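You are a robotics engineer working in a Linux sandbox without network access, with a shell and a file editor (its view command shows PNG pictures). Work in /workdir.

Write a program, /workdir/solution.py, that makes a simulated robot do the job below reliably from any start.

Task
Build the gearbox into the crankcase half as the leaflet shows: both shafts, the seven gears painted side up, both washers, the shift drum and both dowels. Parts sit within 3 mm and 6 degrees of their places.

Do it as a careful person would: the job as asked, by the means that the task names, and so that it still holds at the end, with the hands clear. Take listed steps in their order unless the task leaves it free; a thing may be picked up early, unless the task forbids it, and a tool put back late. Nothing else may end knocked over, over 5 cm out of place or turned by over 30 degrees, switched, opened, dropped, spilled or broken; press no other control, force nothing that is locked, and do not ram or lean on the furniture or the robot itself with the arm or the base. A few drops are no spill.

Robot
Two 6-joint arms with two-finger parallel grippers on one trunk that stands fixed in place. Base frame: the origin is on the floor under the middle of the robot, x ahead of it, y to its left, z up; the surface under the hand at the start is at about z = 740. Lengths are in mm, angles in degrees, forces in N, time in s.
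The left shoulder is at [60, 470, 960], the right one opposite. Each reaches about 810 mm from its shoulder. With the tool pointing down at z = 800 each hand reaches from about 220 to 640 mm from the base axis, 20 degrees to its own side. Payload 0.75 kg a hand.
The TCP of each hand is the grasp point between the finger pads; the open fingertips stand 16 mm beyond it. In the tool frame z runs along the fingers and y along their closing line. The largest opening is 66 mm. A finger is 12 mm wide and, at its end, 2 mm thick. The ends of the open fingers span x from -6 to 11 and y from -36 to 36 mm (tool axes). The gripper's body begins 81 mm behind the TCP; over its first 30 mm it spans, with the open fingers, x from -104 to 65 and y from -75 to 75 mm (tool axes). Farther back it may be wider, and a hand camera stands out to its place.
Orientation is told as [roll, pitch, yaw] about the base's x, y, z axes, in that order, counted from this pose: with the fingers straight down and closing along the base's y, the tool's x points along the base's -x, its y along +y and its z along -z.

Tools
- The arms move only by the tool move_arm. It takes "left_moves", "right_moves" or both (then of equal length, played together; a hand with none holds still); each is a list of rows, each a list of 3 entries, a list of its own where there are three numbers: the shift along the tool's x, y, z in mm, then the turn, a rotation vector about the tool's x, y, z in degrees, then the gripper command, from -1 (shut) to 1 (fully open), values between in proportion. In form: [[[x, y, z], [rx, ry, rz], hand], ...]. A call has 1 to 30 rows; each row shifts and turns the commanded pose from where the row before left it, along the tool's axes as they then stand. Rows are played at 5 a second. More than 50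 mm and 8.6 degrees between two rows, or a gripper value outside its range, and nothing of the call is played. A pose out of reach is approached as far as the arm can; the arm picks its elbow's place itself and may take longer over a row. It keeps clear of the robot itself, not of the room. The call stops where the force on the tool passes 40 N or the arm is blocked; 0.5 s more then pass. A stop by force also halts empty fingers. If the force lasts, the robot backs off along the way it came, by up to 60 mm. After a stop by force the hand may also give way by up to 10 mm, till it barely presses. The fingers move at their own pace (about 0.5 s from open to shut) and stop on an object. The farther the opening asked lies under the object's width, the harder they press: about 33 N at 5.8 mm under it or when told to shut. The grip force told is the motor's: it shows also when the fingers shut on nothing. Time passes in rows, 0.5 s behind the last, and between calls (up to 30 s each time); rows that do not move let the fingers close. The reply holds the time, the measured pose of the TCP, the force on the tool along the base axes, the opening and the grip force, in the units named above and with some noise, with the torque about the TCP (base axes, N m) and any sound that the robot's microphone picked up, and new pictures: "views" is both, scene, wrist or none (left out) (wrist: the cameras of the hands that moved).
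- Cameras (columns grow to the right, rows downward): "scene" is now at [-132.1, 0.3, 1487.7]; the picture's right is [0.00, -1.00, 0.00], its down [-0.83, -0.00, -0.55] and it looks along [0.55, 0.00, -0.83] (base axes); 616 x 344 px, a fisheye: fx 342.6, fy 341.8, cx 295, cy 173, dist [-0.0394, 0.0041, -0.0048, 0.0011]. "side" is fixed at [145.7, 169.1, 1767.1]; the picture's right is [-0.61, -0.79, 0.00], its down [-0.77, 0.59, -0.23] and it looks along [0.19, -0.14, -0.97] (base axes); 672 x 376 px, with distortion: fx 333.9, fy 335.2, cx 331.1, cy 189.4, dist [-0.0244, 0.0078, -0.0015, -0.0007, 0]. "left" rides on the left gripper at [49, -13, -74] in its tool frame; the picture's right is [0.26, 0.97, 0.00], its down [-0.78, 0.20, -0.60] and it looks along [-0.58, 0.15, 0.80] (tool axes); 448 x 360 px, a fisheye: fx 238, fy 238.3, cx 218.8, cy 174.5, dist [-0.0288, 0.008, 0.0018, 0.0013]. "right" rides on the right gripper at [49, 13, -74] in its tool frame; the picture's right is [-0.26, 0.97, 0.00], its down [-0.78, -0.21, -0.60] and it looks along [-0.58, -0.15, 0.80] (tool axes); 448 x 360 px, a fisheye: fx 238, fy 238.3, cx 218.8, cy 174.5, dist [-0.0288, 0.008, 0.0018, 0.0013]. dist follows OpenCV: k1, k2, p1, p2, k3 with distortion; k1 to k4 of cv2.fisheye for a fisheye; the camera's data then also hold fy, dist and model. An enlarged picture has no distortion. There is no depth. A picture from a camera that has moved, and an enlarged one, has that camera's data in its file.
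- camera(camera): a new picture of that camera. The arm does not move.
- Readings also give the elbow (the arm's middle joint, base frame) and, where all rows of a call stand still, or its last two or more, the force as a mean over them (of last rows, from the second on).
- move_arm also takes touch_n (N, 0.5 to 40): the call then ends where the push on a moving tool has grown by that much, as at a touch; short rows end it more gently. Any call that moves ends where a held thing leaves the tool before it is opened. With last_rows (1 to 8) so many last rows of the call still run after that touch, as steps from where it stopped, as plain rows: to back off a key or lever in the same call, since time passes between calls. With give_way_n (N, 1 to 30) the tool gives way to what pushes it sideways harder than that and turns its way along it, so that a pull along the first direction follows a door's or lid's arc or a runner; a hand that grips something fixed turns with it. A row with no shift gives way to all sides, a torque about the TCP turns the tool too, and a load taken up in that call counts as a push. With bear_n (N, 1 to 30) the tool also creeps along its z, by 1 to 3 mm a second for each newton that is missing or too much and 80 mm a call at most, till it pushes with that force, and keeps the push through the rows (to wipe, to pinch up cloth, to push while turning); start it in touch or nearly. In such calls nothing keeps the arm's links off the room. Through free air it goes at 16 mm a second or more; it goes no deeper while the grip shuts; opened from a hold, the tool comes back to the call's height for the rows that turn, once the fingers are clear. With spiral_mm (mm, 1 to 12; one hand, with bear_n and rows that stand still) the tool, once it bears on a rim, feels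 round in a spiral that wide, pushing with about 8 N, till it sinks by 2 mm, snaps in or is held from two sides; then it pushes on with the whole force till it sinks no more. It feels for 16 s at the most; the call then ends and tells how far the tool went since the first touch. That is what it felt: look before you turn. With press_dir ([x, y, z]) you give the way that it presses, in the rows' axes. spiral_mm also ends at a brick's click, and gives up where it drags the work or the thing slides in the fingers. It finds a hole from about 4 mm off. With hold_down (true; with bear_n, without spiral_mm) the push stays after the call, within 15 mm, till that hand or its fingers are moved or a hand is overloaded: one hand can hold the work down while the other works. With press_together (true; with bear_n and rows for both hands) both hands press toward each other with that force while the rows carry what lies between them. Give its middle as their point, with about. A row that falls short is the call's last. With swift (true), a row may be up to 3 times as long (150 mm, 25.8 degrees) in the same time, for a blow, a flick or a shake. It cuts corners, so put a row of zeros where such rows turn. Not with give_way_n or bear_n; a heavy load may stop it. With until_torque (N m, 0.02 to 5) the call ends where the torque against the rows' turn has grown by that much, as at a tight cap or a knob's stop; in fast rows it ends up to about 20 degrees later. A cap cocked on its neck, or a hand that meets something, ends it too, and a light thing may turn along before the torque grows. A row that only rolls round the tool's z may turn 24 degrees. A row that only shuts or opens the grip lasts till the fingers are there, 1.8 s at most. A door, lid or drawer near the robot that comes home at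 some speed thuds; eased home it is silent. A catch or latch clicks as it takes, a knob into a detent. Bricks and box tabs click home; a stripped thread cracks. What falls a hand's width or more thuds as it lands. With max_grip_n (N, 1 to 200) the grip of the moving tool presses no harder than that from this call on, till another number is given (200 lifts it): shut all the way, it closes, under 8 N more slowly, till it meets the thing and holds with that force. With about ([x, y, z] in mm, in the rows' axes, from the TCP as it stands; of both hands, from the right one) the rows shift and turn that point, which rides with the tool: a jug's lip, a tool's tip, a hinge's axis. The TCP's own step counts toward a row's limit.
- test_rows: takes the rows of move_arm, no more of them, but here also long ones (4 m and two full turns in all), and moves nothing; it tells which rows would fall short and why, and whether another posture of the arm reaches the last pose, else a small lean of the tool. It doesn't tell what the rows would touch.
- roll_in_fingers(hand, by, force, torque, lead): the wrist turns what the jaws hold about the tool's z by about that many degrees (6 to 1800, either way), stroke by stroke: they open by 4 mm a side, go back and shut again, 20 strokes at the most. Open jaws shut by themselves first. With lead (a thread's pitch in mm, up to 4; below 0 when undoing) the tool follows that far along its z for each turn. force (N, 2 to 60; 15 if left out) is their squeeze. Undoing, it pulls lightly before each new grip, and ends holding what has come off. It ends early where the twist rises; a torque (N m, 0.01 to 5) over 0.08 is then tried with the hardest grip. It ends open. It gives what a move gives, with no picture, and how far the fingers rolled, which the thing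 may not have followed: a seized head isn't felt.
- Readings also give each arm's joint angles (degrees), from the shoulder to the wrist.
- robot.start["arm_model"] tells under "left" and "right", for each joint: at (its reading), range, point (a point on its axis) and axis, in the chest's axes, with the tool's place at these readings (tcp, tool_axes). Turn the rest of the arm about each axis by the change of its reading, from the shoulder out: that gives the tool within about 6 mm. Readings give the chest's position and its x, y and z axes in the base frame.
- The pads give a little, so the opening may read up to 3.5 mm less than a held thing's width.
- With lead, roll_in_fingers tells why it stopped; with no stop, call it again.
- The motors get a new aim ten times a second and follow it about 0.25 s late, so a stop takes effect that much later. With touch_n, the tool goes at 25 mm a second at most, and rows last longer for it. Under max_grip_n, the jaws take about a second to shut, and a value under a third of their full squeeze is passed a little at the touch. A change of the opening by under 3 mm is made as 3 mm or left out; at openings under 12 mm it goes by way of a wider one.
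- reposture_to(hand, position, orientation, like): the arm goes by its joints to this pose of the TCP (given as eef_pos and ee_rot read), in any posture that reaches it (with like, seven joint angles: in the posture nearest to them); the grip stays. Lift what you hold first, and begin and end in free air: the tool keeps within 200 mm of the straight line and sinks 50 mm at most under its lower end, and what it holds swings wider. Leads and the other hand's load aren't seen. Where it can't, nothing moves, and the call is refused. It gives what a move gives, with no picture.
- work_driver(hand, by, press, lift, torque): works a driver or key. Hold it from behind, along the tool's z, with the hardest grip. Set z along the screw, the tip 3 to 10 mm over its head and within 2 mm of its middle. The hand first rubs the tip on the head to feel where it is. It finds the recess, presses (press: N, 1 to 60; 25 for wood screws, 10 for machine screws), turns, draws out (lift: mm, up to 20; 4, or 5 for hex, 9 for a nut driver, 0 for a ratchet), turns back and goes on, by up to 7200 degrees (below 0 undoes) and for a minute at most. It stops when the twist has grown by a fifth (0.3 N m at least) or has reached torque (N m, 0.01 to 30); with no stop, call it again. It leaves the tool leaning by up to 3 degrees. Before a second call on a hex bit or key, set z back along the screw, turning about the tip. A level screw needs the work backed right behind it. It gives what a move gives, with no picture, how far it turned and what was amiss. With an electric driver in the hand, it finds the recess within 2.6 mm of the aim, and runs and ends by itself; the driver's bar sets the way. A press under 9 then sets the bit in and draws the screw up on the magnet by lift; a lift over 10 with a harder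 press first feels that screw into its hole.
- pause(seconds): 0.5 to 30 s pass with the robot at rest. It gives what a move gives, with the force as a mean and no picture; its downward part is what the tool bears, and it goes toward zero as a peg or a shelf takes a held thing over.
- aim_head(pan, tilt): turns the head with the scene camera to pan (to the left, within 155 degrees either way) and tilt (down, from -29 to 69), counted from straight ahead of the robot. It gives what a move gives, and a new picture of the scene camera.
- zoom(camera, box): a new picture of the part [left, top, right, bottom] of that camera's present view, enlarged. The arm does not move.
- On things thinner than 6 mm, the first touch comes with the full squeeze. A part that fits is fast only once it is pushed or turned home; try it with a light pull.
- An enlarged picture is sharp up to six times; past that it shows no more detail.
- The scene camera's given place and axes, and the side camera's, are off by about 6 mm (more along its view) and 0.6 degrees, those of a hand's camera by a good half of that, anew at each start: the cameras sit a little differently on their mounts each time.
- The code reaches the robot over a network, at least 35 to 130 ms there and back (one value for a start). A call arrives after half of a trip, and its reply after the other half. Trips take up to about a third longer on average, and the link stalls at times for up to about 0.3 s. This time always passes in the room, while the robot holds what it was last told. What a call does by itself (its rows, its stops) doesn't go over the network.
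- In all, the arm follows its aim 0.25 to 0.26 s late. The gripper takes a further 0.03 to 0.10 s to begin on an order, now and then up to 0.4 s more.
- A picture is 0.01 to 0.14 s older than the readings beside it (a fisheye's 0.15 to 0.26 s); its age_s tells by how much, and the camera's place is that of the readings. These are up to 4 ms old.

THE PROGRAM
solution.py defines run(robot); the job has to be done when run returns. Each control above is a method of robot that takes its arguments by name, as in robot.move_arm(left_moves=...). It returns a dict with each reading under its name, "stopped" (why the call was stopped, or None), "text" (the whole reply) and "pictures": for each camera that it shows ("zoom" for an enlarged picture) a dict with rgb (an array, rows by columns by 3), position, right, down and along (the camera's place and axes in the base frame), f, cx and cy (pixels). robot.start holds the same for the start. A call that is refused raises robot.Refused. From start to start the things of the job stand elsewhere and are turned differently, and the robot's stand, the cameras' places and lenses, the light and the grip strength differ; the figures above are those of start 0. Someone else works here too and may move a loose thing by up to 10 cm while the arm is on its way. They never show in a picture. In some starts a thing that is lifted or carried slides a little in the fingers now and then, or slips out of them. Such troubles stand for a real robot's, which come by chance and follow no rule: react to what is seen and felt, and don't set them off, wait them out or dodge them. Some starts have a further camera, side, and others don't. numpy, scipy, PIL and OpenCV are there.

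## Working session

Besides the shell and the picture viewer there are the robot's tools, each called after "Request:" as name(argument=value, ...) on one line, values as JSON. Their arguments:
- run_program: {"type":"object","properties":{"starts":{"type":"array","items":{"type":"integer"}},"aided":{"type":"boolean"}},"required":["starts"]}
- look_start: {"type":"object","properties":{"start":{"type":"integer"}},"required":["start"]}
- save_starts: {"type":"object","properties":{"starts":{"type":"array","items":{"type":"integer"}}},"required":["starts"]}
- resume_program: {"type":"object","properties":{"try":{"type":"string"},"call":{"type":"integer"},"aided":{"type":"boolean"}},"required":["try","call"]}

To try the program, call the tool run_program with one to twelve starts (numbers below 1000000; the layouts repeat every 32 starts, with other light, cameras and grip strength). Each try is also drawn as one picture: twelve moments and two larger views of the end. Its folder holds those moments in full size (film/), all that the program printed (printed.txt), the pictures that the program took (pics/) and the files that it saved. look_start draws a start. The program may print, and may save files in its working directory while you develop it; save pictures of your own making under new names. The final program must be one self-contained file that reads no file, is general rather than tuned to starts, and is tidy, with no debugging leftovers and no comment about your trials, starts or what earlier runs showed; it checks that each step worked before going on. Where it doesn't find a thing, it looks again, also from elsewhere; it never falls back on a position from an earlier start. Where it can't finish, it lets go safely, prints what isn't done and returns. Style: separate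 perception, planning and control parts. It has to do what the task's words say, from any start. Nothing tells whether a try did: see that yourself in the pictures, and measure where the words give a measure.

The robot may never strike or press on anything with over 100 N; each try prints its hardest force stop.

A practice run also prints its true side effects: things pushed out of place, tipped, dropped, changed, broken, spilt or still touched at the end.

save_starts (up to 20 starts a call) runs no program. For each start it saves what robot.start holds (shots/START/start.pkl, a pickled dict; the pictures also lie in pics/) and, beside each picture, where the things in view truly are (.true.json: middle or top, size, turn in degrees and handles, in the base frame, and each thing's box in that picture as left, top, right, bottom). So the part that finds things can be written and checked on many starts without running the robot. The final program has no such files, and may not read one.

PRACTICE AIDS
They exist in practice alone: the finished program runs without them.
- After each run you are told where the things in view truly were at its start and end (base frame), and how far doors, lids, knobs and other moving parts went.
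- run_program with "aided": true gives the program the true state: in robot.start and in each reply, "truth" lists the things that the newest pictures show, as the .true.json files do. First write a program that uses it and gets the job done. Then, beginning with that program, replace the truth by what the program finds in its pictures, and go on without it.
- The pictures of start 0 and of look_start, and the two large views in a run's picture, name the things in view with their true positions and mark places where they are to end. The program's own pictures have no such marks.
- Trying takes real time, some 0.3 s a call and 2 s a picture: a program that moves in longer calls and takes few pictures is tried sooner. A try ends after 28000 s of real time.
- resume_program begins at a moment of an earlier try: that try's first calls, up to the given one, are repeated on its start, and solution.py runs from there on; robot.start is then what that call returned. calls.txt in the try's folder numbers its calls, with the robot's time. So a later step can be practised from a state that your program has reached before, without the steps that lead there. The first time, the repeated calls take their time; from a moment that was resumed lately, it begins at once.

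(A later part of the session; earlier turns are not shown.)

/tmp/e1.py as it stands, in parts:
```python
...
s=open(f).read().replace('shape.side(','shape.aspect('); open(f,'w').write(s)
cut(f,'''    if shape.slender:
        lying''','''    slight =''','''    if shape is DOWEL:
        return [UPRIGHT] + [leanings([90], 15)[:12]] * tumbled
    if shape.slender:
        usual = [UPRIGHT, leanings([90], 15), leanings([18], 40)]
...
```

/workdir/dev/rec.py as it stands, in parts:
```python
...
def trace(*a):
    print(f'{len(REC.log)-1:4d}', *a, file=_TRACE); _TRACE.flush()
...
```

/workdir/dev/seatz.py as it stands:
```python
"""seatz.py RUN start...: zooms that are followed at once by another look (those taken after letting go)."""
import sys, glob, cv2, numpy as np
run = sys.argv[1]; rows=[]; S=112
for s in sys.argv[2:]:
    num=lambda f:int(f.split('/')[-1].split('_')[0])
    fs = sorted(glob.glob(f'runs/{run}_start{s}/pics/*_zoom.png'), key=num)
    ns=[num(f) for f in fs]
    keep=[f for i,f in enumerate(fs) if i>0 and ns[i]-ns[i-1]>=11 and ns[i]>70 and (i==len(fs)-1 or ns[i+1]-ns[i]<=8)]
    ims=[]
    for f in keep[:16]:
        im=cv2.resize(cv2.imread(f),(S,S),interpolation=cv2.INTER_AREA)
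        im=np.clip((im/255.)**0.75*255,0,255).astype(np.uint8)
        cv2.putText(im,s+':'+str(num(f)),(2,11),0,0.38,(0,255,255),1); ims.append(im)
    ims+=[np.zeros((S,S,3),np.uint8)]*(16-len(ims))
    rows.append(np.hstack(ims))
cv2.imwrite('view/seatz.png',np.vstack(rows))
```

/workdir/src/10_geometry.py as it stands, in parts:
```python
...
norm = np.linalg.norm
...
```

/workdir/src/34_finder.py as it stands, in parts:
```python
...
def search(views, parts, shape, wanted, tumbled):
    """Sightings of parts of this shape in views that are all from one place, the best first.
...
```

Request:
run_program(starts=[256,257,258,259,260,261,262,263,264,265,266,267])

```text
start 256: the program ran to its end; ended at 796 s after 517 calls; force stops 0; side effects: none; picture: runs/037_start256/film.png
truly, at the start (base frame, mm): main shaft middle [500.0, -205.0, 803.0], turned 90.0 degrees; countershaft middle [450.0, -255.0, 795.0], turned 90.0 degrees; red marked gear middle [456.0, 224.0, 748.0], turned 156.0 degrees; yellow marked gear middle [637.0, 203.0, 748.0], turned -73.0 degrees; green marked gear middle [419.0, 149.0, 748.0], turned -180.0 degrees; blue marked gear middle [269.0, -80.0, 748.0], turned -63.0 degrees; white marked gear middle [239.0, 162.0, 748.0], turned 0.0 degrees; orange marked gear middle [247.0, 27.0, 748.0], turned -61.0 degrees; purple marked gear middle [302.0, 195.0, 748.0], turned 158.0 degrees; thrust washer middle [282.0, -200.0, 748.0], turned 90.0 degrees; case dowel middle [282.0, -336.0, 750.0], turned 117.0 degrees; thrust washer middle [264.0, -293.0, 741.0], turned 56.0 degrees; case dowel middle [366.0, -306.0, 750.0], turned 103.0 degrees; shift drum middle [232.0, -195.0, 785.0], turned 158.0 degrees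; yellow bullet plug middle [324.0, -386.0, 746.0], turned 0.0 degrees; red bullet plug middle [252.0, -386.0, 746.0], turned 0.0 degrees
truly, at the end (base frame, mm): main shaft middle [415.0, -16.0, 825.0], turned 109.0 degrees; countershaft middle [415.0, -55.0, 817.0], turned 148.0 degrees; red marked gear middle [415.0, -55.0, 792.0], turned 145.0 degrees; yellow marked gear middle [415.0, -55.0, 807.0], turned -119.0 degrees; green marked gear middle [415.0, -55.0, 823.0], turned -176.0 degrees; blue marked gear middle [415.0, -55.0, 838.0], turned -34.0 degrees; white marked gear middle [415.0, -16.0, 807.0], turned 101.0 degrees; orange marked gear middle [415.0, -16.0, 822.0], turned -126.0 degrees; purple marked gear middle [415.0, -16.0, 837.0], turned 94.0 degrees; thrust washer middle [415.0, -16.0, 846.0], turned -30.0 degrees; case dowel middle [347.0, -127.0, 804.0], turned 124.0 degrees; thrust washer middle [415.0, -55.0, 846.0], turned 79.0 degrees; shift drum middle [453.0, -94.0, 813.0], turned 133.0 degrees; white bullet plug middle [288.0, -416.0, 746.0], turned 0.0 degrees; green bullet plug middle [360.0, -436.0, 746.0], turned 0.0 degrees; red bullet plug middle [252.0, -386.0, 746.0], turned 0.0 degrees
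The gearbox is built.
calls 518 real 1198 cpu 167 MB 283

start 257: the program ran to its end; ended at 859 s after 582 calls; force stops 0; side effects: none; picture: runs/037_start257/film.png
truly, at the start (base frame, mm): main shaft middle [550.0, -255.0, 803.0], turned 90.0 degrees; countershaft middle [500.0, -305.0, 795.0], turned 90.0 degrees; red marked gear middle [462.0, 121.0, 748.0], turned -79.0 degrees; yellow marked gear middle [328.0, 109.0, 748.0], turned -32.0 degrees; green marked gear middle [370.0, 182.0, 748.0], turned 90.0 degrees; blue marked gear middle [309.0, 191.0, 748.0], turned -179.0 degrees; white marked gear middle [289.0, -84.0, 748.0], turned -163.0 degrees; orange marked gear middle [323.0, -148.0, 748.0], turned -132.0 degrees; purple marked gear middle [354.0, -46.0, 748.0], turned 154.0 degrees; thrust washer middle [330.0, -205.0, 741.0], turned 86.0 degrees; case dowel middle [400.0, -379.0, 750.0], turned -113.0 degrees; thrust washer middle [294.0, -334.0, 741.0], turned 77.0 degrees; case dowel middle [283.0, 27.0, 750.0], turned 176.0 degrees; shift drum middle [605.0, -339.0, 785.0], turned -180.0 degrees; red bullet plug middle [302.0, -436.0, 746.0], turned 0.0 degrees; yellow bullet plug middle [374.0, -436.0, 746.0], turned 0.0 degrees
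truly, at the end (base frame, mm): main shaft middle [465.0, -66.0, 825.0], turned 109.0 degrees; countershaft middle [465.0, -105.0, 817.0], turned 150.0 degrees; red marked gear middle [465.0, -104.0, 792.0], turned -19.0 degrees; yellow marked gear middle [465.0, -105.0, 808.0], turned -41.0 degrees; green marked gear middle [465.0, -105.0, 823.0], turned -165.0 degrees; blue marked gear middle [465.0, -105.0, 838.0], turned -74.0 degrees; white marked gear middle [465.0, -66.0, 807.0], turned -148.0 degrees; orange marked gear middle [466.0, -66.0, 822.0], turned -81.0 degrees; purple marked gear middle [465.0, -66.0, 838.0], turned -130.0 degrees; thrust washer middle [465.0, -66.0, 846.0], turned 82.0 degrees; case dowel middle [397.0, -177.0, 804.0], turned -83.0 degrees; thrust washer middle [465.0, -105.0, 846.0], turned 103.0 degrees; case dowel middle [404.0, 38.0, 804.0], turned 172.0 degrees; shift drum middle [503.0, -144.0, 813.0], turned 176.0 degrees; white bullet plug middle [338.0, -466.0, 746.0], turned 0.0 degrees; red bullet plug middle [302.0, -436.0, 746.0], turned 0.0 degrees
The gearbox is built.
calls 583 real 1234 cpu 162 MB 283

start 258: the program ran to its end; ended at 848 s after 578 calls; force stops 0; side effects: none; picture: runs/037_start258/film.png
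truly, at the start (base frame, mm): main shaft middle [550.0, -155.0, 803.0], turned 90.0 degrees; countershaft middle [500.0, -205.0, 795.0], turned 90.0 degrees; red marked gear middle [567.0, 216.0, 748.0], turned 86.0 degrees; yellow marked gear middle [578.0, 309.0, 748.0], turned 65.0 degrees; green marked gear middle [357.0, 263.0, 748.0], turned 44.0 degrees; blue marked gear middle [431.0, 237.0, 748.0], turned 56.0 degrees; white marked gear middle [286.0, -42.0, 748.0], turned 120.0 degrees; orange marked gear middle [326.0, 113.0, 748.0], turned 91.0 degrees; purple marked gear middle [350.0, 48.0, 748.0], turned 14.0 degrees; thrust washer middle [311.0, -124.0, 741.0], turned 84.0 degrees; case dowel middle [293.0, -86.0, 750.0], turned -128.0 degrees; thrust washer middle [337.0, -196.0, 748.0], turned 87.0 degrees; case dowel middle [329.0, -254.0, 750.0], turned 175.0 degrees; shift drum middle [271.0, -283.0, 785.0], turned -88.0 degrees; yellow bullet plug middle [374.0, -336.0, 746.0], turned 0.0 degrees; red bullet plug middle [302.0, -336.0, 746.0], turned 0.0 degrees
truly, at the end (base frame, mm): main shaft middle [465.0, 34.0, 825.0], turned 171.0 degrees; countershaft middle [465.0, -5.0, 817.0], turned 141.0 degrees; red marked gear middle [465.0, -5.0, 792.0], turned 81.0 degrees; yellow marked gear middle [465.0, -4.0, 808.0], turned 15.0 degrees; green marked gear middle [465.0, -5.0, 823.0], turned 164.0 degrees; blue marked gear middle [465.0, -5.0, 838.0], turned -22.0 degrees; white marked gear middle [465.0, 34.0, 807.0], turned 130.0 degrees; orange marked gear middle [465.0, 35.0, 823.0], turned 55.0 degrees; purple marked gear middle [465.0, 35.0, 838.0], turned -47.0 degrees; thrust washer middle [465.0, -5.0, 846.0], turned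 64.0 degrees; case dowel middle [404.0, 138.0, 804.0], turned -116.0 degrees; thrust washer middle [465.0, 35.0, 846.0], turned 47.0 degrees; case dowel middle [397.0, -77.0, 804.0], turned -178.0 degrees; shift drum middle [503.0, -44.0, 813.0], turned 148.0 degrees; white bullet plug middle [338.0, -366.0, 746.0], turned 0.0 degrees; red bullet plug middle [302.0, -336.0, 746.0], turned 0.0 degrees
shift drum: it left the fingers
The gearbox is built.
calls 579 real 1214 cpu 169 MB 284

start 259: the program ran to its end; ended at 934 s after 647 calls; force stops 0; side effects: none; picture: runs/037_start259/film.png
truly, at the start (base frame, mm): main shaft middle [550.0, -55.0, 803.0], turned 90.0 degrees; countershaft middle [500.0, -105.0, 795.0], turned 90.0 degrees; red marked gear middle [502.0, 333.0, 748.0], turned 24.0 degrees; yellow marked gear middle [357.0, 316.0, 748.0], turned -147.0 degrees; green marked gear middle [297.0, 399.0, 748.0], turned -131.0 degrees; blue marked gear middle [428.0, 352.0, 748.0], turned 105.0 degrees; white marked gear middle [344.0, 15.0, 748.0], turned 175.0 degrees; orange marked gear middle [273.0, 303.0, 748.0], turned -88.0 degrees; purple marked gear middle [308.0, 241.0, 748.0], turned 16.0 degrees; thrust washer middle [335.0, -53.0, 748.0], turned 100.0 degrees; case dowel middle [271.0, -20.0, 750.0], turned 27.0 degrees; thrust washer middle [283.0, -99.0, 741.0], turned 96.0 degrees; shift drum middle [302.0, 113.0, 785.0], turned -6.0 degrees; yellow bullet plug middle [374.0, -236.0, 746.0], turned 0.0 degrees; red bullet plug middle [302.0, -236.0, 746.0], turned 0.0 degrees; white bullet plug middle [338.0, -266.0, 746.0], turned 0.0 degrees
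truly, at the end (base frame, mm): main shaft middle [465.0, 134.0, 825.0], turned -165.0 degrees; countershaft middle [465.0, 95.0, 817.0], turned 86.0 degrees; red marked gear middle [465.0, 95.0, 792.0], turned 164.0 degrees; yellow marked gear middle [465.0, 95.0, 807.0], turned -57.0 degrees; green marked gear middle [464.0, 95.0, 823.0], turned 164.0 degrees; blue marked gear middle [465.0, 95.0, 838.0], turned 84.0 degrees; white marked gear middle [465.0, 134.0, 807.0], turned 80.0 degrees; orange marked gear middle [465.0, 134.0, 823.0], turned -127.0 degrees; purple marked gear middle [464.0, 134.0, 838.0], turned -24.0 degrees; thrust washer middle [464.0, 134.0, 846.0], turned 97.0 degrees; thrust washer middle [465.0, 95.0, 846.0], turned 81.0 degrees; case dowel middle [397.0, 23.0, 804.0], turned 19.0 degrees; shift drum middle [503.0, 56.0, 813.0], turned 5.0 degrees; white bullet plug middle [338.0, -266.0, 746.0], turned 0.0 degrees; green bullet plug middle [410.0, -286.0, 746.0], turned 0.0 degrees; red bullet plug middle [302.0, -236.0, 746.0], turned 0.0 degrees
blue gear: it left the fingers
countershaft's washer: the fingers did not close on it
The gearbox is built.
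calls 648 real 1317 cpu 176 MB 281

start 260: the program ran to its end; ended at 1020 s after 695 calls; force stops 0; side effects: none; picture: runs/037_start260/film.png
truly, at the start (base frame, mm): main shaft middle [550.0, -255.0, 803.0], turned 90.0 degrees; countershaft middle [500.0, -305.0, 795.0], turned 90.0 degrees; red marked gear middle [540.0, 184.0, 748.0], turned 92.0 degrees; yellow marked gear middle [443.0, 181.0, 748.0], turned -5.0 degrees; green marked gear middle [453.0, 110.0, 748.0], turned -7.0 degrees; blue marked gear middle [372.0, 179.0, 748.0], turned 22.0 degrees; white marked gear middle [342.0, -27.0, 748.0], turned 21.0 degrees; orange marked gear middle [285.0, 190.0, 748.0], turned 95.0 degrees; purple marked gear middle [278.0, -4.0, 748.0], turned 115.0 degrees; thrust washer middle [321.0, -142.0, 741.0], turned 110.0 degrees; case dowel middle [398.0, 114.0, 750.0], turned 20.0 degrees; thrust washer middle [308.0, -342.0, 741.0], turned 100.0 degrees; shift drum middle [396.0, -245.0, 767.0], turned 0.0 degrees; yellow bullet plug middle [374.0, -436.0, 746.0], turned 0.0 degrees; red bullet plug middle [302.0, -436.0, 746.0], turned 0.0 degrees; white bullet plug middle [338.0, -466.0, 746.0], turned 0.0 degrees
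truly, at the end (base frame, mm): main shaft middle [465.0, -66.0, 825.0], turned 108.0 degrees; countershaft middle [465.0, -105.0, 817.0], turned 156.0 degrees; red marked gear middle [465.0, -105.0, 792.0], turned 131.0 degrees; yellow marked gear middle [465.0, -105.0, 808.0], turned 10.0 degrees; green marked gear middle [465.0, -105.0, 823.0], turned 138.0 degrees; blue marked gear middle [465.0, -105.0, 838.0], turned 77.0 degrees; white marked gear middle [465.0, -66.0, 807.0], turned 68.0 degrees; orange marked gear middle [465.0, -66.0, 823.0], turned -86.0 degrees; purple marked gear middle [465.0, -66.0, 838.0], turned 125.0 degrees; thrust washer middle [466.0, -66.0, 846.0], turned 134.0 degrees; case dowel middle [404.0, 38.0, 804.0], turned 21.0 degrees; thrust washer middle [466.0, -105.0, 846.0], turned 119.0 degrees; case dowel middle [397.0, -177.0, 804.0], turned 25.0 degrees; shift drum middle [503.0, -144.0, 813.0], turned 147.0 degrees; white bullet plug middle [338.0, -466.0, 746.0], turned 0.0 degrees; red bullet plug middle [302.0, -436.0, 746.0], turned 0.0 degrees
white gear: it is not where it was seen
The gearbox is built.
calls 696 real 1448 cpu 206 MB 273

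start 261: the program ran to its end; ended at 879 s after 628 calls; force stops 0; side effects: none; picture: runs/037_start261/film.png
truly, at the start (base frame, mm): main shaft middle [550.0, -155.0, 803.0], turned 90.0 degrees; countershaft middle [500.0, -205.0, 795.0], turned 90.0 degrees; red marked gear middle [583.0, 231.0, 748.0], turned 89.0 degrees; yellow marked gear middle [395.0, 246.0, 748.0], turned 119.0 degrees; green marked gear middle [495.0, 239.0, 748.0], turned 138.0 degrees; blue marked gear middle [593.0, 98.0, 748.0], turned 97.0 degrees; white marked gear middle [318.0, -89.0, 748.0], turned -100.0 degrees; orange marked gear middle [310.0, 160.0, 748.0], turned -169.0 degrees; purple marked gear middle [307.0, -22.0, 748.0], turned -67.0 degrees; thrust washer middle [336.0, -149.0, 748.0], turned 88.0 degrees; case dowel middle [291.0, 46.0, 750.0], turned -68.0 degrees; thrust washer middle [314.0, -219.0, 741.0], turned 82.0 degrees; case dowel middle [295.0, 117.0, 750.0], turned -101.0 degrees; shift drum middle [367.0, -274.0, 785.0], turned 7.0 degrees; red bullet plug middle [302.0, -336.0, 746.0], turned 0.0 degrees; yellow bullet plug middle [374.0, -336.0, 746.0], turned 0.0 degrees
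truly, at the end (base frame, mm): main shaft middle [465.0, 34.0, 825.0], turned 167.0 degrees; countershaft middle [465.0, -5.0, 817.0], turned 128.0 degrees; red marked gear middle [465.0, -5.0, 792.0], turned 58.0 degrees; yellow marked gear middle [465.0, -5.0, 807.0], turned -127.0 degrees; green marked gear middle [465.0, -5.0, 823.0], turned 96.0 degrees; blue marked gear middle [465.0, -5.0, 838.0], turned 21.0 degrees; white marked gear middle [465.0, 34.0, 807.0], turned -111.0 degrees; orange marked gear middle [465.0, 34.0, 823.0], turned -165.0 degrees; purple marked gear middle [465.0, 34.0, 838.0], turned -81.0 degrees; thrust washer middle [466.0, 34.0, 846.0], turned 112.0 degrees; case dowel middle [404.0, 138.0, 804.0], turned -73.0 degrees; thrust washer middle [465.0, -5.0, 846.0], turned 42.0 degrees; case dowel middle [397.0, -77.0, 804.0], turned -117.0 degrees; shift drum middle [503.0, -44.0, 813.0], turned -83.0 degrees; white bullet plug middle [338.0, -366.0, 746.0], turned 0.0 degrees; red bullet plug middle [302.0, -336.0, 746.0], turned 0.0 degrees
The gearbox is built.
calls 629 real 1249 cpu 154 MB 282

start 262: the program ran to its end; ended at 894 s after 589 calls; force stops 0; side effects: none; picture: runs/037_start262/film.png
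truly, at the start (base frame, mm): main shaft middle [550.0, -155.0, 803.0], turned 90.0 degrees; countershaft middle [500.0, -205.0, 795.0], turned 90.0 degrees; red marked gear middle [557.0, 301.0, 748.0], turned -3.0 degrees; yellow marked gear middle [460.0, 244.0, 748.0], turned 98.0 degrees; green marked gear middle [307.0, 59.0, 748.0], turned 114.0 degrees; blue marked gear middle [367.0, 266.0, 748.0], turned -88.0 degrees; white marked gear middle [525.0, 211.0, 748.0], turned 82.0 degrees; orange marked gear middle [314.0, 203.0, 748.0], turned 174.0 degrees; purple marked gear middle [335.0, -61.0, 748.0], turned 73.0 degrees; thrust washer middle [335.0, -133.0, 741.0], turned 82.0 degrees; case dowel middle [358.0, -263.0, 750.0], turned 154.0 degrees; thrust washer middle [288.0, -215.0, 741.0], turned 77.0 degrees; case dowel middle [288.0, 1.0, 750.0], turned -40.0 degrees; shift drum middle [285.0, -137.0, 785.0], turned 135.0 degrees; red bullet plug middle [302.0, -336.0, 746.0], turned 0.0 degrees; yellow bullet plug middle [374.0, -336.0, 746.0], turned 0.0 degrees
truly, at the end (base frame, mm): main shaft middle [465.0, 34.0, 825.0], turned 171.0 degrees; countershaft middle [465.0, -5.0, 817.0], turned 128.0 degrees; red marked gear middle [465.0, -5.0, 792.0], turned -48.0 degrees; yellow marked gear middle [465.0, -5.0, 808.0], turned 57.0 degrees; green marked gear middle [465.0, -5.0, 823.0], turned 118.0 degrees; blue marked gear middle [465.0, -5.0, 838.0], turned 28.0 degrees; white marked gear middle [465.0, 34.0, 807.0], turned 102.0 degrees; orange marked gear middle [465.0, 34.0, 822.0], turned -174.0 degrees; purple marked gear middle [465.0, 34.0, 837.0], turned 44.0 degrees; thrust washer middle [465.0, -4.0, 846.0], turned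 50.0 degrees; case dowel middle [397.0, -77.0, 804.0], turned -178.0 degrees; thrust washer middle [465.0, 33.0, 846.0], turned 148.0 degrees; case dowel middle [404.0, 138.0, 804.0], turned -40.0 degrees; shift drum middle [503.0, -44.0, 813.0], turned -175.0 degrees; white bullet plug middle [338.0, -366.0, 746.0], turned 0.0 degrees; red bullet plug middle [302.0, -336.0, 746.0], turned 0.0 degrees
The gearbox is built.
calls 590 real 1314 cpu 188 MB 275

start 263: the program ran to its end; ended at 981 s after 684 calls; force stops 0; side effects: none; picture: runs/037_start263/film.png
truly, at the start (base frame, mm): main shaft middle [550.0, -155.0, 803.0], turned 90.0 degrees; countershaft middle [500.0, -205.0, 795.0], turned 90.0 degrees; red marked gear middle [574.0, 218.0, 748.0], turned 78.0 degrees; yellow marked gear middle [417.0, 268.0, 748.0], turned -125.0 degrees; green marked gear middle [299.0, 194.0, 748.0], turned 47.0 degrees; blue marked gear middle [332.0, 276.0, 748.0], turned 49.0 degrees; white marked gear middle [304.0, 129.0, 748.0], turned 94.0 degrees; orange marked gear middle [537.0, 314.0, 748.0], turned -60.0 degrees; purple marked gear middle [309.0, 67.0, 748.0], turned -23.0 degrees; thrust washer middle [305.0, -151.0, 745.0], turned 98.0 degrees; case dowel middle [291.0, -46.0, 750.0], turned -55.0 degrees; thrust washer middle [334.0, -219.0, 741.0], turned 66.0 degrees; case dowel middle [350.0, -51.0, 750.0], turned -86.0 degrees; shift drum middle [294.0, -91.0, 785.0], turned -78.0 degrees; red bullet plug middle [302.0, -336.0, 746.0], turned 0.0 degrees; yellow bullet plug middle [374.0, -336.0, 746.0], turned 0.0 degrees
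truly, at the end (base frame, mm): main shaft middle [465.0, 34.0, 825.0], turned 171.0 degrees; countershaft middle [465.0, -5.0, 817.0], turned 124.0 degrees; red marked gear middle [465.0, -5.0, 792.0], turned 89.0 degrees; yellow marked gear middle [465.0, -4.0, 808.0], turned 161.0 degrees; green marked gear middle [465.0, -5.0, 823.0], turned -144.0 degrees; blue marked gear middle [465.0, -5.0, 838.0], turned 179.0 degrees; white marked gear middle [465.0, 34.0, 807.0], turned 109.0 degrees; orange marked gear middle [465.0, 34.0, 822.0], turned -116.0 degrees; purple marked gear middle [465.0, 34.0, 837.0], turned -38.0 degrees; thrust washer middle [465.0, -5.0, 846.0], turned -131.0 degrees; case dowel middle [404.0, 138.0, 804.0], turned -51.0 degrees; thrust washer middle [465.0, 34.0, 846.0], turned -83.0 degrees; case dowel middle [397.0, -77.0, 804.0], turned 163.0 degrees; shift drum middle [503.0, -44.0, 813.0], turned 151.0 degrees; white bullet plug middle [338.0, -366.0, 746.0], turned 0.0 degrees; red bullet plug middle [302.0, -336.0, 746.0], turned 0.0 degrees
main shaft's washer: the fingers did not close on it
The gearbox is built.
calls 685 real 1381 cpu 181 MB 286

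start 264: the program ran to its end; ended at 1002 s after 650 calls; force stops 0; side effects: none; picture: runs/037_start264/film.png
truly, at the start (base frame, mm): main shaft middle [600.0, -305.0, 803.0], turned 90.0 degrees; countershaft middle [550.0, -355.0, 795.0], turned 90.0 degrees; red marked gear middle [429.0, 126.0, 748.0], turned -73.0 degrees; yellow marked gear middle [619.0, 68.0, 748.0], turned -120.0 degrees; green marked gear middle [531.0, 112.0, 748.0], turned 106.0 degrees; blue marked gear middle [388.0, 27.0, 748.0], turned 83.0 degrees; white marked gear middle [325.0, 86.0, 748.0], turned -146.0 degrees; orange marked gear middle [389.0, -52.0, 748.0], turned 117.0 degrees; purple marked gear middle [344.0, 162.0, 748.0], turned 67.0 degrees; thrust washer middle [363.0, -283.0, 741.0], turned 98.0 degrees; case dowel middle [461.0, -357.0, 750.0], turned -148.0 degrees; thrust washer middle [374.0, -220.0, 741.0], turned 112.0 degrees; case dowel middle [362.0, -126.0, 750.0], turned 10.0 degrees; shift drum middle [374.0, -430.0, 785.0], turned -83.0 degrees; red bullet plug middle [352.0, -486.0, 746.0], turned 0.0 degrees; yellow bullet plug middle [424.0, -486.0, 746.0], turned 0.0 degrees
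truly, at the end (base frame, mm): main shaft middle [515.0, -116.0, 825.0], turned 111.0 degrees; countershaft middle [515.0, -155.0, 817.0], turned 161.0 degrees; red marked gear middle [515.0, -155.0, 792.0], turned -108.0 degrees; yellow marked gear middle [515.0, -155.0, 808.0], turned 134.0 degrees; green marked gear middle [515.0, -155.0, 823.0], turned 57.0 degrees; blue marked gear middle [515.0, -155.0, 838.0], turned 133.0 degrees; white marked gear middle [515.0, -116.0, 807.0], turned -125.0 degrees; orange marked gear middle [515.0, -116.0, 822.0], turned -172.0 degrees; purple marked gear middle [515.0, -116.0, 837.0], turned 136.0 degrees; thrust washer middle [515.0, -117.0, 846.0], turned 49.0 degrees; case dowel middle [447.0, -227.0, 804.0], turned 75.0 degrees; thrust washer middle [515.0, -155.0, 846.0], turned -22.0 degrees; case dowel middle [454.0, -12.0, 804.0], turned 9.0 degrees; shift drum middle [553.0, -194.0, 813.0], turned -72.0 degrees; red bullet plug middle [352.0, -486.0, 746.0], turned 0.0 degrees; white bullet plug middle [388.0, -516.0, 746.0], turned 0.0 degrees
main shaft's washer: it left the fingers
The gearbox is built.
calls 651 real 1364 cpu 188 MB 294

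start 265: the program ran to its end; ended at 950 s after 616 calls; force stops 0; side effects: none; picture: runs/037_start265/film.png
truly, at the start (base frame, mm): main shaft middle [550.0, -155.0, 803.0], turned 90.0 degrees; countershaft middle [500.0, -205.0, 795.0], turned 90.0 degrees; red marked gear middle [545.0, 228.0, 748.0], turned 86.0 degrees; yellow marked gear middle [422.0, 313.0, 748.0], turned 119.0 degrees; green marked gear middle [458.0, 210.0, 748.0], turned -144.0 degrees; blue marked gear middle [314.0, 159.0, 748.0], turned -17.0 degrees; white marked gear middle [299.0, -72.0, 748.0], turned -82.0 degrees; orange marked gear middle [328.0, 235.0, 748.0], turned -138.0 degrees; purple marked gear middle [321.0, 22.0, 748.0], turned -102.0 degrees; thrust washer middle [310.0, -133.0, 741.0], turned 93.0 degrees; thrust washer middle [310.0, -186.0, 745.0], turned 97.0 degrees; shift drum middle [390.0, -264.0, 785.0], turned -176.0 degrees; red bullet plug middle [302.0, -336.0, 746.0], turned 0.0 degrees; yellow bullet plug middle [374.0, -336.0, 746.0], turned 0.0 degrees; white bullet plug middle [338.0, -366.0, 746.0], turned 0.0 degrees; green bullet plug middle [410.0, -386.0, 746.0], turned 0.0 degrees
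truly, at the end (base frame, mm): main shaft middle [465.0, 34.0, 825.0], turned 167.0 degrees; countershaft middle [465.0, -5.0, 817.0], turned 127.0 degrees; red marked gear middle [465.0, -5.0, 792.0], turned 46.0 degrees; yellow marked gear middle [465.0, -5.0, 807.0], turned 44.0 degrees; green marked gear middle [465.0, -5.0, 823.0], turned -145.0 degrees; blue marked gear middle [465.0, -5.0, 838.0], turned -85.0 degrees; white marked gear middle [465.0, 34.0, 807.0], turned -83.0 degrees; orange marked gear middle [465.0, 34.0, 822.0], turned 137.0 degrees; purple marked gear middle [465.0, 34.0, 837.0], turned -133.0 degrees; thrust washer middle [465.0, -5.0, 846.0], turned -84.0 degrees; case dowel middle [404.0, 138.0, 804.0], turned -51.0 degrees; thrust washer middle [465.0, 34.0, 846.0], turned 59.0 degrees; case dowel middle [397.0, -77.0, 804.0], turned 90.0 degrees; shift drum middle [503.0, -44.0, 813.0], turned 78.0 degrees; white bullet plug middle [338.0, -366.0, 746.0], turned 0.0 degrees; red bullet plug middle [302.0, -336.0, 746.0], turned 0.0 degrees
red gear: it is not where it was seen
countershaft's washer: it left the fingers
The gearbox is built.
calls 617 real 1405 cpu 214 MB 289

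start 266: the program ran to its end; ended at 899 s after 599 calls; force stops 0; side effects: none; picture: runs/037_start266/film.png
truly, at the start (base frame, mm): main shaft middle [550.0, -255.0, 803.0], turned 90.0 degrees; countershaft middle [500.0, -305.0, 795.0], turned 90.0 degrees; red marked gear middle [594.0, 156.0, 748.0], turned 83.0 degrees; yellow marked gear middle [334.0, 90.0, 748.0], turned 137.0 degrees; green marked gear middle [306.0, -94.0, 748.0], turned 31.0 degrees; blue marked gear middle [505.0, 127.0, 748.0], turned -78.0 degrees; white marked gear middle [416.0, 184.0, 748.0], turned -180.0 degrees; orange marked gear middle [572.0, 55.0, 748.0], turned -125.0 degrees; purple marked gear middle [277.0, -226.0, 748.0], turned -73.0 degrees; thrust washer middle [337.0, -209.0, 741.0], turned 98.0 degrees; case dowel middle [296.0, -311.0, 750.0], turned 105.0 degrees; thrust washer middle [332.0, -300.0, 748.0], turned 90.0 degrees; shift drum middle [367.0, -362.0, 785.0], turned -67.0 degrees; red bullet plug middle [302.0, -436.0, 746.0], turned 0.0 degrees; yellow bullet plug middle [374.0, -436.0, 746.0], turned 0.0 degrees; white bullet plug middle [338.0, -466.0, 746.0], turned 0.0 degrees
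truly, at the end (base frame, mm): main shaft middle [465.0, -66.0, 825.0], turned 109.0 degrees; countershaft middle [465.0, -104.0, 817.0], turned 144.0 degrees; red marked gear middle [465.0, -104.0, 792.0], turned 129.0 degrees; yellow marked gear middle [465.0, -104.0, 808.0], turned 137.0 degrees; green marked gear middle [465.0, -105.0, 823.0], turned 66.0 degrees; blue marked gear middle [465.0, -105.0, 838.0], turned -53.0 degrees; white marked gear middle [465.0, -65.0, 807.0], turned -36.0 degrees; orange marked gear middle [465.0, -65.0, 822.0], turned -41.0 degrees; purple marked gear middle [465.0, -65.0, 837.0], turned 1.0 degrees; thrust washer middle [465.0, -105.0, 846.0], turned 114.0 degrees; thrust washer middle [465.0, -66.0, 846.0], turned 169.0 degrees; case dowel middle [397.0, -177.0, 804.0], turned -177.0 degrees; shift drum middle [503.0, -144.0, 813.0], turned -72.0 degrees; white bullet plug middle [338.0, -466.0, 746.0], turned 0.0 degrees; red bullet plug middle [302.0, -436.0, 746.0], turned 0.0 degrees; yellow bullet plug middle [374.0, -436.0, 746.0], turned 0.0 degrees
The gearbox is built.
calls 600 real 1281 cpu 167 MB 284

start 267: the program ran to its end; ended at 771 s after 549 calls; force stops 0; side effects: none; picture: runs/037_start267/film.png
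truly, at the start (base frame, mm): main shaft middle [500.0, -305.0, 803.0], turned 90.0 degrees; countershaft middle [450.0, -355.0, 795.0], turned 90.0 degrees; red marked gear middle [516.0, 77.0, 748.0], turned -167.0 degrees; yellow marked gear middle [439.0, 111.0, 748.0], turned 98.0 degrees; green marked gear middle [335.0, 70.0, 748.0], turned 79.0 degrees; blue marked gear middle [312.0, 139.0, 748.0], turned 88.0 degrees; white marked gear middle [371.0, 128.0, 748.0], turned -80.0 degrees; orange marked gear middle [263.0, 42.0, 748.0], turned 147.0 degrees; purple marked gear middle [284.0, -209.0, 748.0], turned 83.0 degrees; thrust washer middle [284.0, -278.0, 741.0], turned 98.0 degrees; thrust washer middle [264.0, -356.0, 746.0], turned 86.0 degrees; shift drum middle [302.0, -68.0, 785.0], turned 124.0 degrees; yellow bullet plug middle [324.0, -486.0, 746.0], turned 0.0 degrees; red bullet plug middle [252.0, -486.0, 746.0], turned 0.0 degrees; green bullet plug middle [360.0, -536.0, 746.0], turned 0.0 degrees; white bullet plug middle [288.0, -516.0, 746.0], turned 0.0 degrees
truly, at the end (base frame, mm): main shaft middle [415.0, -116.0, 825.0], turned 115.0 degrees; countershaft middle [415.0, -155.0, 817.0], turned 155.0 degrees; red marked gear middle [415.0, -155.0, 792.0], turned -151.0 degrees; yellow marked gear middle [415.0, -155.0, 808.0], turned 106.0 degrees; green marked gear middle [415.0, -155.0, 823.0], turned 58.0 degrees; blue marked gear middle [415.0, -155.0, 838.0], turned 73.0 degrees; white marked gear middle [415.0, -116.0, 807.0], turned 146.0 degrees; orange marked gear middle [415.0, -116.0, 823.0], turned -180.0 degrees; purple marked gear middle [415.0, -116.0, 838.0], turned 133.0 degrees; thrust washer middle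 [415.0, -116.0, 846.0], turned 47.0 degrees; case dowel middle [347.0, -227.0, 804.0], turned 23.0 degrees; thrust washer middle [415.0, -155.0, 846.0], turned 114.0 degrees; case dowel middle [354.0, -12.0, 804.0], turned -139.0 degrees; shift drum middle [453.0, -194.0, 813.0], turned -56.0 degrees; white bullet plug middle [288.0, -516.0, 746.0], turned 0.0 degrees; red bullet plug middle [252.0, -486.0, 746.0], turned 0.0 degrees
The gearbox is built.
calls 550 real 1152 cpu 142 MB 279
```

```bash
cd /workdir && python3 dev/seatz.py 037 256 257 258 259 260 261 262 263 264 265 266 267; for s in 259 263; do echo == $s; n=$(grep -n "did not close" runs/037_start$s/trace.txt | head -1 | cut -d: -f1); sed -n "$((n-9)),$((n+14))p" runs/037_start$s/trace.txt | cut -c1-190; done
```

```text
== 259
 476     move 1 [-115.87 -117.12  755.78] miss [-0.91  1.68 -2.3 ] F [  6.2 -10.    4.2] lead [-0.05 -1.47  0.14 -0.12 -0.38  0.01] w 41.2
 477     move 1 [-115.87 -117.02  755.78] miss [-0.93  1.6  -2.49] F [  7.4 -10.    1.5] lead [ 0.04 -1.87  0.42 -0.17 -0.62  0.07] w 41.2
 478     move 1 [-115.98 -117.15  755.79] miss [-0.81  1.73 -2.51] F [ 4.9 -7.4  5.4] lead [ 0.01 -1.13  0.3  -0.06 -0.29 -0.01] w 41.2
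 479     move 1 [-115.99 -117.05  755.79] miss [-0.85  1.65 -2.49] F [ 5.8 -7.6  5.3] lead [ 0.02 -1.36  0.68 -0.2  -0.6   0.04] w 41.2
 480     move 1 [-116.05 -116.99  755.88] miss [-0.79  1.59 -2.58] F [ 6.3 -9.7  9.5] lead [ 0.06 -0.48  0.29 -0.23  0.02  0.1 ] w 40.9
 481     move 1 [-115.15 -118.12  757.57] miss [-0.9   1.14 -1.69] F [-4.8  7.9 -0.4] lead [ 0.05 -1.29 -0.33 -0.08 -0.22  0.11] w 40.9
 481 at part -0.9 [-1.74  2.8  -0.83] [-4.8  7.9 -0.4]
 482 gripped 0.0 [-1.95  3.11 -1.23] [-3.7  4.3 -0.4]
 484     move 9 [-114.24 -118.4   858.95] miss [-0.63 -0.13  3.15] F [-0.2  1.2 -6. ] lead [-0.03 -2.46 -1.35  0.07  0.83 -0.14] w 41.6
 485 TROUBLE countershaft's washer the fingers did not close on it
 485 comb [-133.   -150.    754.41] 469 225
 486     move 1 [-114.02 -151.08  907.59] miss [-0.01  0.33  0.22] F [-8.9 13.2 -2. ] lead [ 0.11 -0.59 -0.62  0.2   0.16 -0.29] w 65.5
 487 look left 201 213 [ 0.14  0.52  0.01 -0.17 -0.   -0.1 ]
 488     sighting 0.9 [-118.   -108.7   740.02] [ 0. -0.  1.]
 489     move 3 [-131.23  -92.87  859.29] miss [ 1.26 -0.15  5.97] F [ 3.3 -5.4  1.3] lead [-0.11 -1.02 -0.21 -0.04 -0.   -0.09] w 65.5
 490 look left 152 155 [ 0.38  0.92 -1.27 -0.33 -0.11 -0.15]
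 491     sighting 0.71 [-118.14 -109.25  740.03] [-0.  0.  1.]
 491 inspected countershaft's washer [-118.   -108.7   741.02] 0.61 [-118.14 -109.25  741.03] [-0.  0.  1.]
 491 comb [-140.35  -43.42  760.83] 163 117
 492     move 3 [-125.68  -44.78  935.68] miss [ 0.22 -1.1   0.45] F [-7.7  9.7 -2.2] lead [-0.09 -0.18 -1.23 -0.1   0.69 -0.26] w 65.5
 493 look left 234 249 [ 0.48  0.25 -0.78 -0.1   0.   -0.14]
 494     sighting 0.91 [-118.12 -109.82  740.01] [ 0. -0.  1.]
 495     move 1 [-149.57  -81.88  868.82] miss [-0.24  0.49  0.17] F [  6.3 -10.   -1.4] lead [ 0.16 -2.34 -0.12 -0.19 -0.08  0.34] w 65.5
 496 look left 294 315 [ 0.31  0.39 -0.44 -0.07 -0.04 -0.07]
== 263
 415     move 1 [-120.2   -21.42  761.77] miss [ 0.02 -0.61  0.83] F [-5.5  8.9  3.1] lead [ 0.19  0.21 -1.8  -0.01  0.57  0.04] w 41.6
 416     move 1 [-119.5   -22.83  758.47] miss [-0.67  0.8   0.8 ] F [-6.4 10.9  2.6] lead [ 0.21 -0.09 -1.27  0.01  0.04  0.08] w 41.6
 417     move 1 [-119.4   -23.03  755.46] miss [-0.77  1.    0.51] F [-4.9  8.6  3.8] lead [ 0.12 -0.07 -0.88  0.11  0.15 -0.04] w 41.6
 418     move 1 [-119.39  -23.13  755.45] miss [-0.8   1.09 -2.49] F [-6.4 11.7  6.3] lead [ 0.12  0.22 -0.88  0.1  -0.17 -0.03] w 41.3
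 419     move 1 [-119.39  -23.23  755.45] miss [-0.82  1.18 -2.49] F [-4.6  8.2  8.3] lead [ 0.14  0.3  -0.72  0.   -0.25  0.05] w 41.3
 420     move 1 [-118.97  -26.4   758.12] miss [-0.42  3.18 -2.67] F [-5.4  8.8  0.8] lead [-0.07 -0.93 -0.78  0.06  0.06 -0.2 ] w 41.6
 420 at part -0.8 [-1.28  4.42 -1.92] [-5.4  8.8  0.8]
 421 gripped 0.0 [-1.48  5.23 -2.51] [-0.5  1.8  1. ]
 423     move 9 [-119.26  -29.74  856.61] miss [0.89 2.35 4.74] F [ 0.4  1.3 -5. ] lead [-0.1  -2.77 -1.1   0.    0.46 -0.26] w 41.3
 424 TROUBLE main shaft's washer the fingers did not close on it
 424 comb [-133.    -60.    759.28] 472 225
 425     move 7 [-138.84  -39.51  979.95] miss [ 0.73  1.58 -2.27] F [  6.7 -11.3  -0.4] lead [-0.05 -2.42 -0.64  0.1   0.34  0.2 ] w 66.1
 426 look left 342 368 [ 1.15 -0.02  0.11 -0.08  0.11  0.09]
 427     sighting 0.9 [-116.37  -21.26  740.02] [ 0. -0.  1.]
 427     sighting 0.34 [-61.68 -44.01 792.58] [ 0.92 -0.02  0.4 ]
 427     sighting 0.31 [-62.15 -76.93 792.6 ] [ 0.92 -0.01  0.39]
 428     move 2 [-119.35   23.99  881.2 ] miss [2.51 0.66 1.47] F [ 6.6 -9.7 -1.5] lead [-0.49 -2.16 -0.46  0.29  0.08  0.03] w 66.1
 429 look left 223 261 [ 0.75  0.23  0.76 -0.08  0.32  0.02]
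 430     sighting 0.78 [-116.36  -21.12  740.02] [ 0. -0.  1.]
 430 inspected main shaft's washer [-116.37  -21.26  741.02] 0.68 [-116.36  -21.13  741.02] [ 0. -0.  1.]
 430 plan main shaft's washer left 0.2 1.6 lean 0 7 1 0.0 
 431     move 5 [-117.36  -24.17  798.45] miss [-1.49  3.02 -2.12] F [ 2.1 -1.5  3.4] lead [-0.21 -0.87  0.99  0.14 -0.69 -0.19] w 66.1
 432 look left 77 80 [ 1.01  0.21  0.07  0.19  0.74 -0.07]
 433 measure main shaft's washer 85 85 56 86 0.9 [-117.48  -21.61  740.12] [ 0. -0.  1.] moved [-1.12 -0.48  0.09]
```

View /workdir/view/seatz.png

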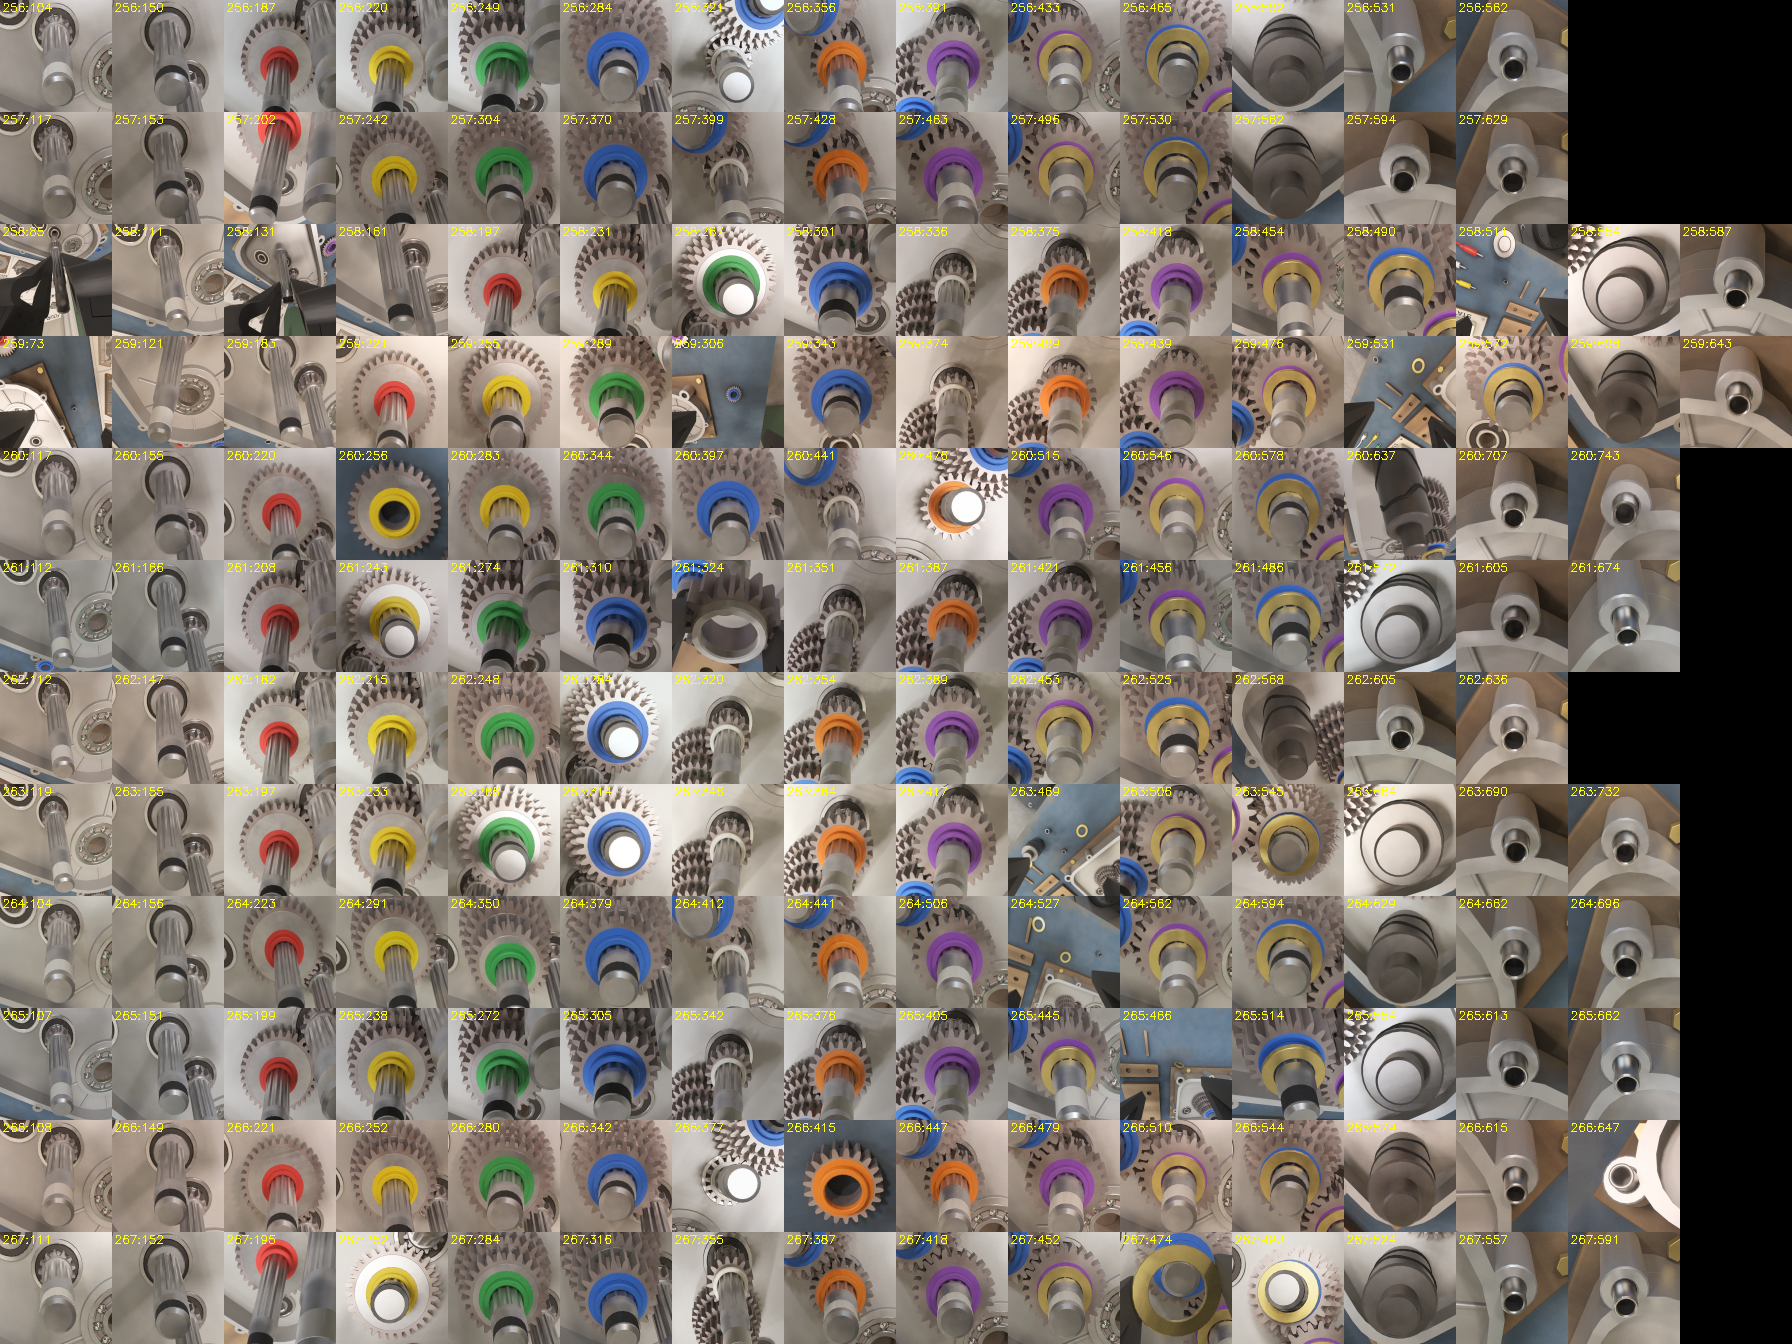

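```bash
cd /workdir && cat > dev/wz.py <<'EOF'
import re,glob,sys,numpy as np
def vec(s): return np.array([float(x) for x in s.split()])
rows=[]
for f in sorted(sum((glob.glob(f'runs/{r}_start*/trace.txt') for r in sys.argv[1:]),[])):
    L=open(f).read().split('\n'); name=None
    for i,l in enumerate(L):
        m=re.match(r'\s*\d+ plan (.*?) (left|right) ',l)
        if m: name=m.group(1); plan=l
        if ' at part ' in l and name and 'washer' in name:
            mv=[x for x in L[i-4:i] if ' move ' in x]
            P=[vec(re.search(r'\[(.*?)\]',x).group(1)) for x in mv]
            at=vec(re.search(r'\[(.*?)\]',l).group(1))
            g=L[i+1]; gm=re.search(r'gripped (\S+) \[(.*?)\]',g)
            if not gm: continue
            out='ok'; held=''
            for x in L[i+2:i+70]:
                if re.match(r'\s*\d+ plan ',x): break
                if ' held ' in x and not held:
                    h=re.search(r'shift \[(.*?)\] turn \[(.*?)\]',x); held='shift %s turn %.0f'%(vec(h.group(1)).round(1),np.linalg.norm(vec(h.group(2))))
                if 'TROUBLE' in x: out=x.split('TROUBLE')[1][-28:]; break
            rise=P[-1][2]-P[-2][2]; z_end=rise+(at[2]-vec(gm.group(2))[2])
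            rows.append((z_end,f[5:17],rise,float(gm.group(1)),re.search(r'lean (\d+)',plan).group(1),held,out))
rows.sort()
print(len(rows))
for r in rows:
    if r[0]>0.7 or r[-1]!='ok': print('%.2f %s ease %.2f w %.1f lean %s %s | %s'%r)
print(np.percentile([r[0] for r in rows],[10,25,50,75,90,95]).round(2))
EOF
python3 dev/wz.py 025 026 029 035 037
```

```text
Traceback (most recent call last):
  File "/workdir/dev/wz.py", line 19, in <module>
    h=re.search(r'shift \[(.*?)\] turn \[(.*?)\]',x); held='shift %s turn %.0f'%(vec(h.group(1)).round(1),np.linalg.norm(vec(h.group(2))))
                                                                                     ^^^^^^^
AttributeError: 'NoneType' object has no attribute 'group'
```

```bash
cd /workdir && sed -i "s/if ' held ' in x and not held:/if ' held ' in x and 'turn' in x and not held:/" dev/wz.py && python3 dev/wz.py 025 026 029 035 037 | cut -c1-150
```

```text
142
-0.68 029_start214 ease -0.69 w 23.7 lean 8  |  holding it left the fingers
-0.21 026_start91/ ease 0.06 w 25.9 lean 10  |  holding it left the fingers
-0.10 026_start84/ ease -0.10 w 26.3 lean 0 shift [-1.5  0.4  0.2] turn 3 | t be made out in the fingers
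-0.00 026_start84/ ease -0.10 w 26.3 lean 0 shift [-0.6  0.4 -1.3] turn 8 | washer it is not in its seat
-0.00 029_start230 ease 0.01 w 26.3 lean 0  |  holding it left the fingers
0.00 026_start84/ ease -0.10 w 26.3 lean 0 shift [-0.5  0.4 -1.1] turn 3 | t be made out in the fingers
0.10 035_start235 ease 0.10 w 26.6 lean 48 shift [-1.7  0.   1.7] turn 1 | washer it is not in its seat
0.12 037_start265 ease 0.00 w 26.1 lean 0  |  holding it left the fingers
0.23 025_start140 ease 0.20 w 26.1 lean 0  |  holding it left the fingers
0.27 029_start228 ease 0.00 w 26.5 lean 0 shift [-0.3  0.  -1.1] turn 0 | r there is no way to take it
0.37 037_start264 ease 0.30 w 26.3 lean 0  |  holding it left the fingers
0.39 029_start228 ease 0.20 w 26.0 lean 0 shift [-0.7  0.  -0.4] turn 0 |  holding it left the fingers
0.50 035_start235 ease -0.01 w 25.6 lean 11 shift [-1.  -0.1 -4.2] turn 26 | t has shifted in the fingers
0.71 029_start227 ease 0.22 w 26.1 lean 0 shift [-0.5 -0.1 -0.6] turn 0 | ok
0.90 025_start67/ ease 0.50 w 26.0 lean 0 shift [0.7 0.3 0.2] turn 1 | ok
1.02 025_start67/ ease 1.02 w 26.3 lean 7 shift [ 0.2 -0.1  0.8] turn 2 | ok
1.29 037_start259 ease 0.50 w 26.0 lean 0 shift [ 2.2  0.  -1. ] turn 0 | ok
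2.09 037_start259 ease 1.69 w 0.0 lean 0  |  fingers did not close on it
2.68 026_start91/ ease 2.60 w 0.0 lean 0  |  fingers did not close on it
3.26 037_start263 ease 2.67 w 0.0 lean 0  |  fingers did not close on it
5.84 029_start219 ease -0.10 w 1.2 lean 13  |  fingers did not close on it
[-0.19 -0.    0.11  0.27  0.39  0.7 ]
```

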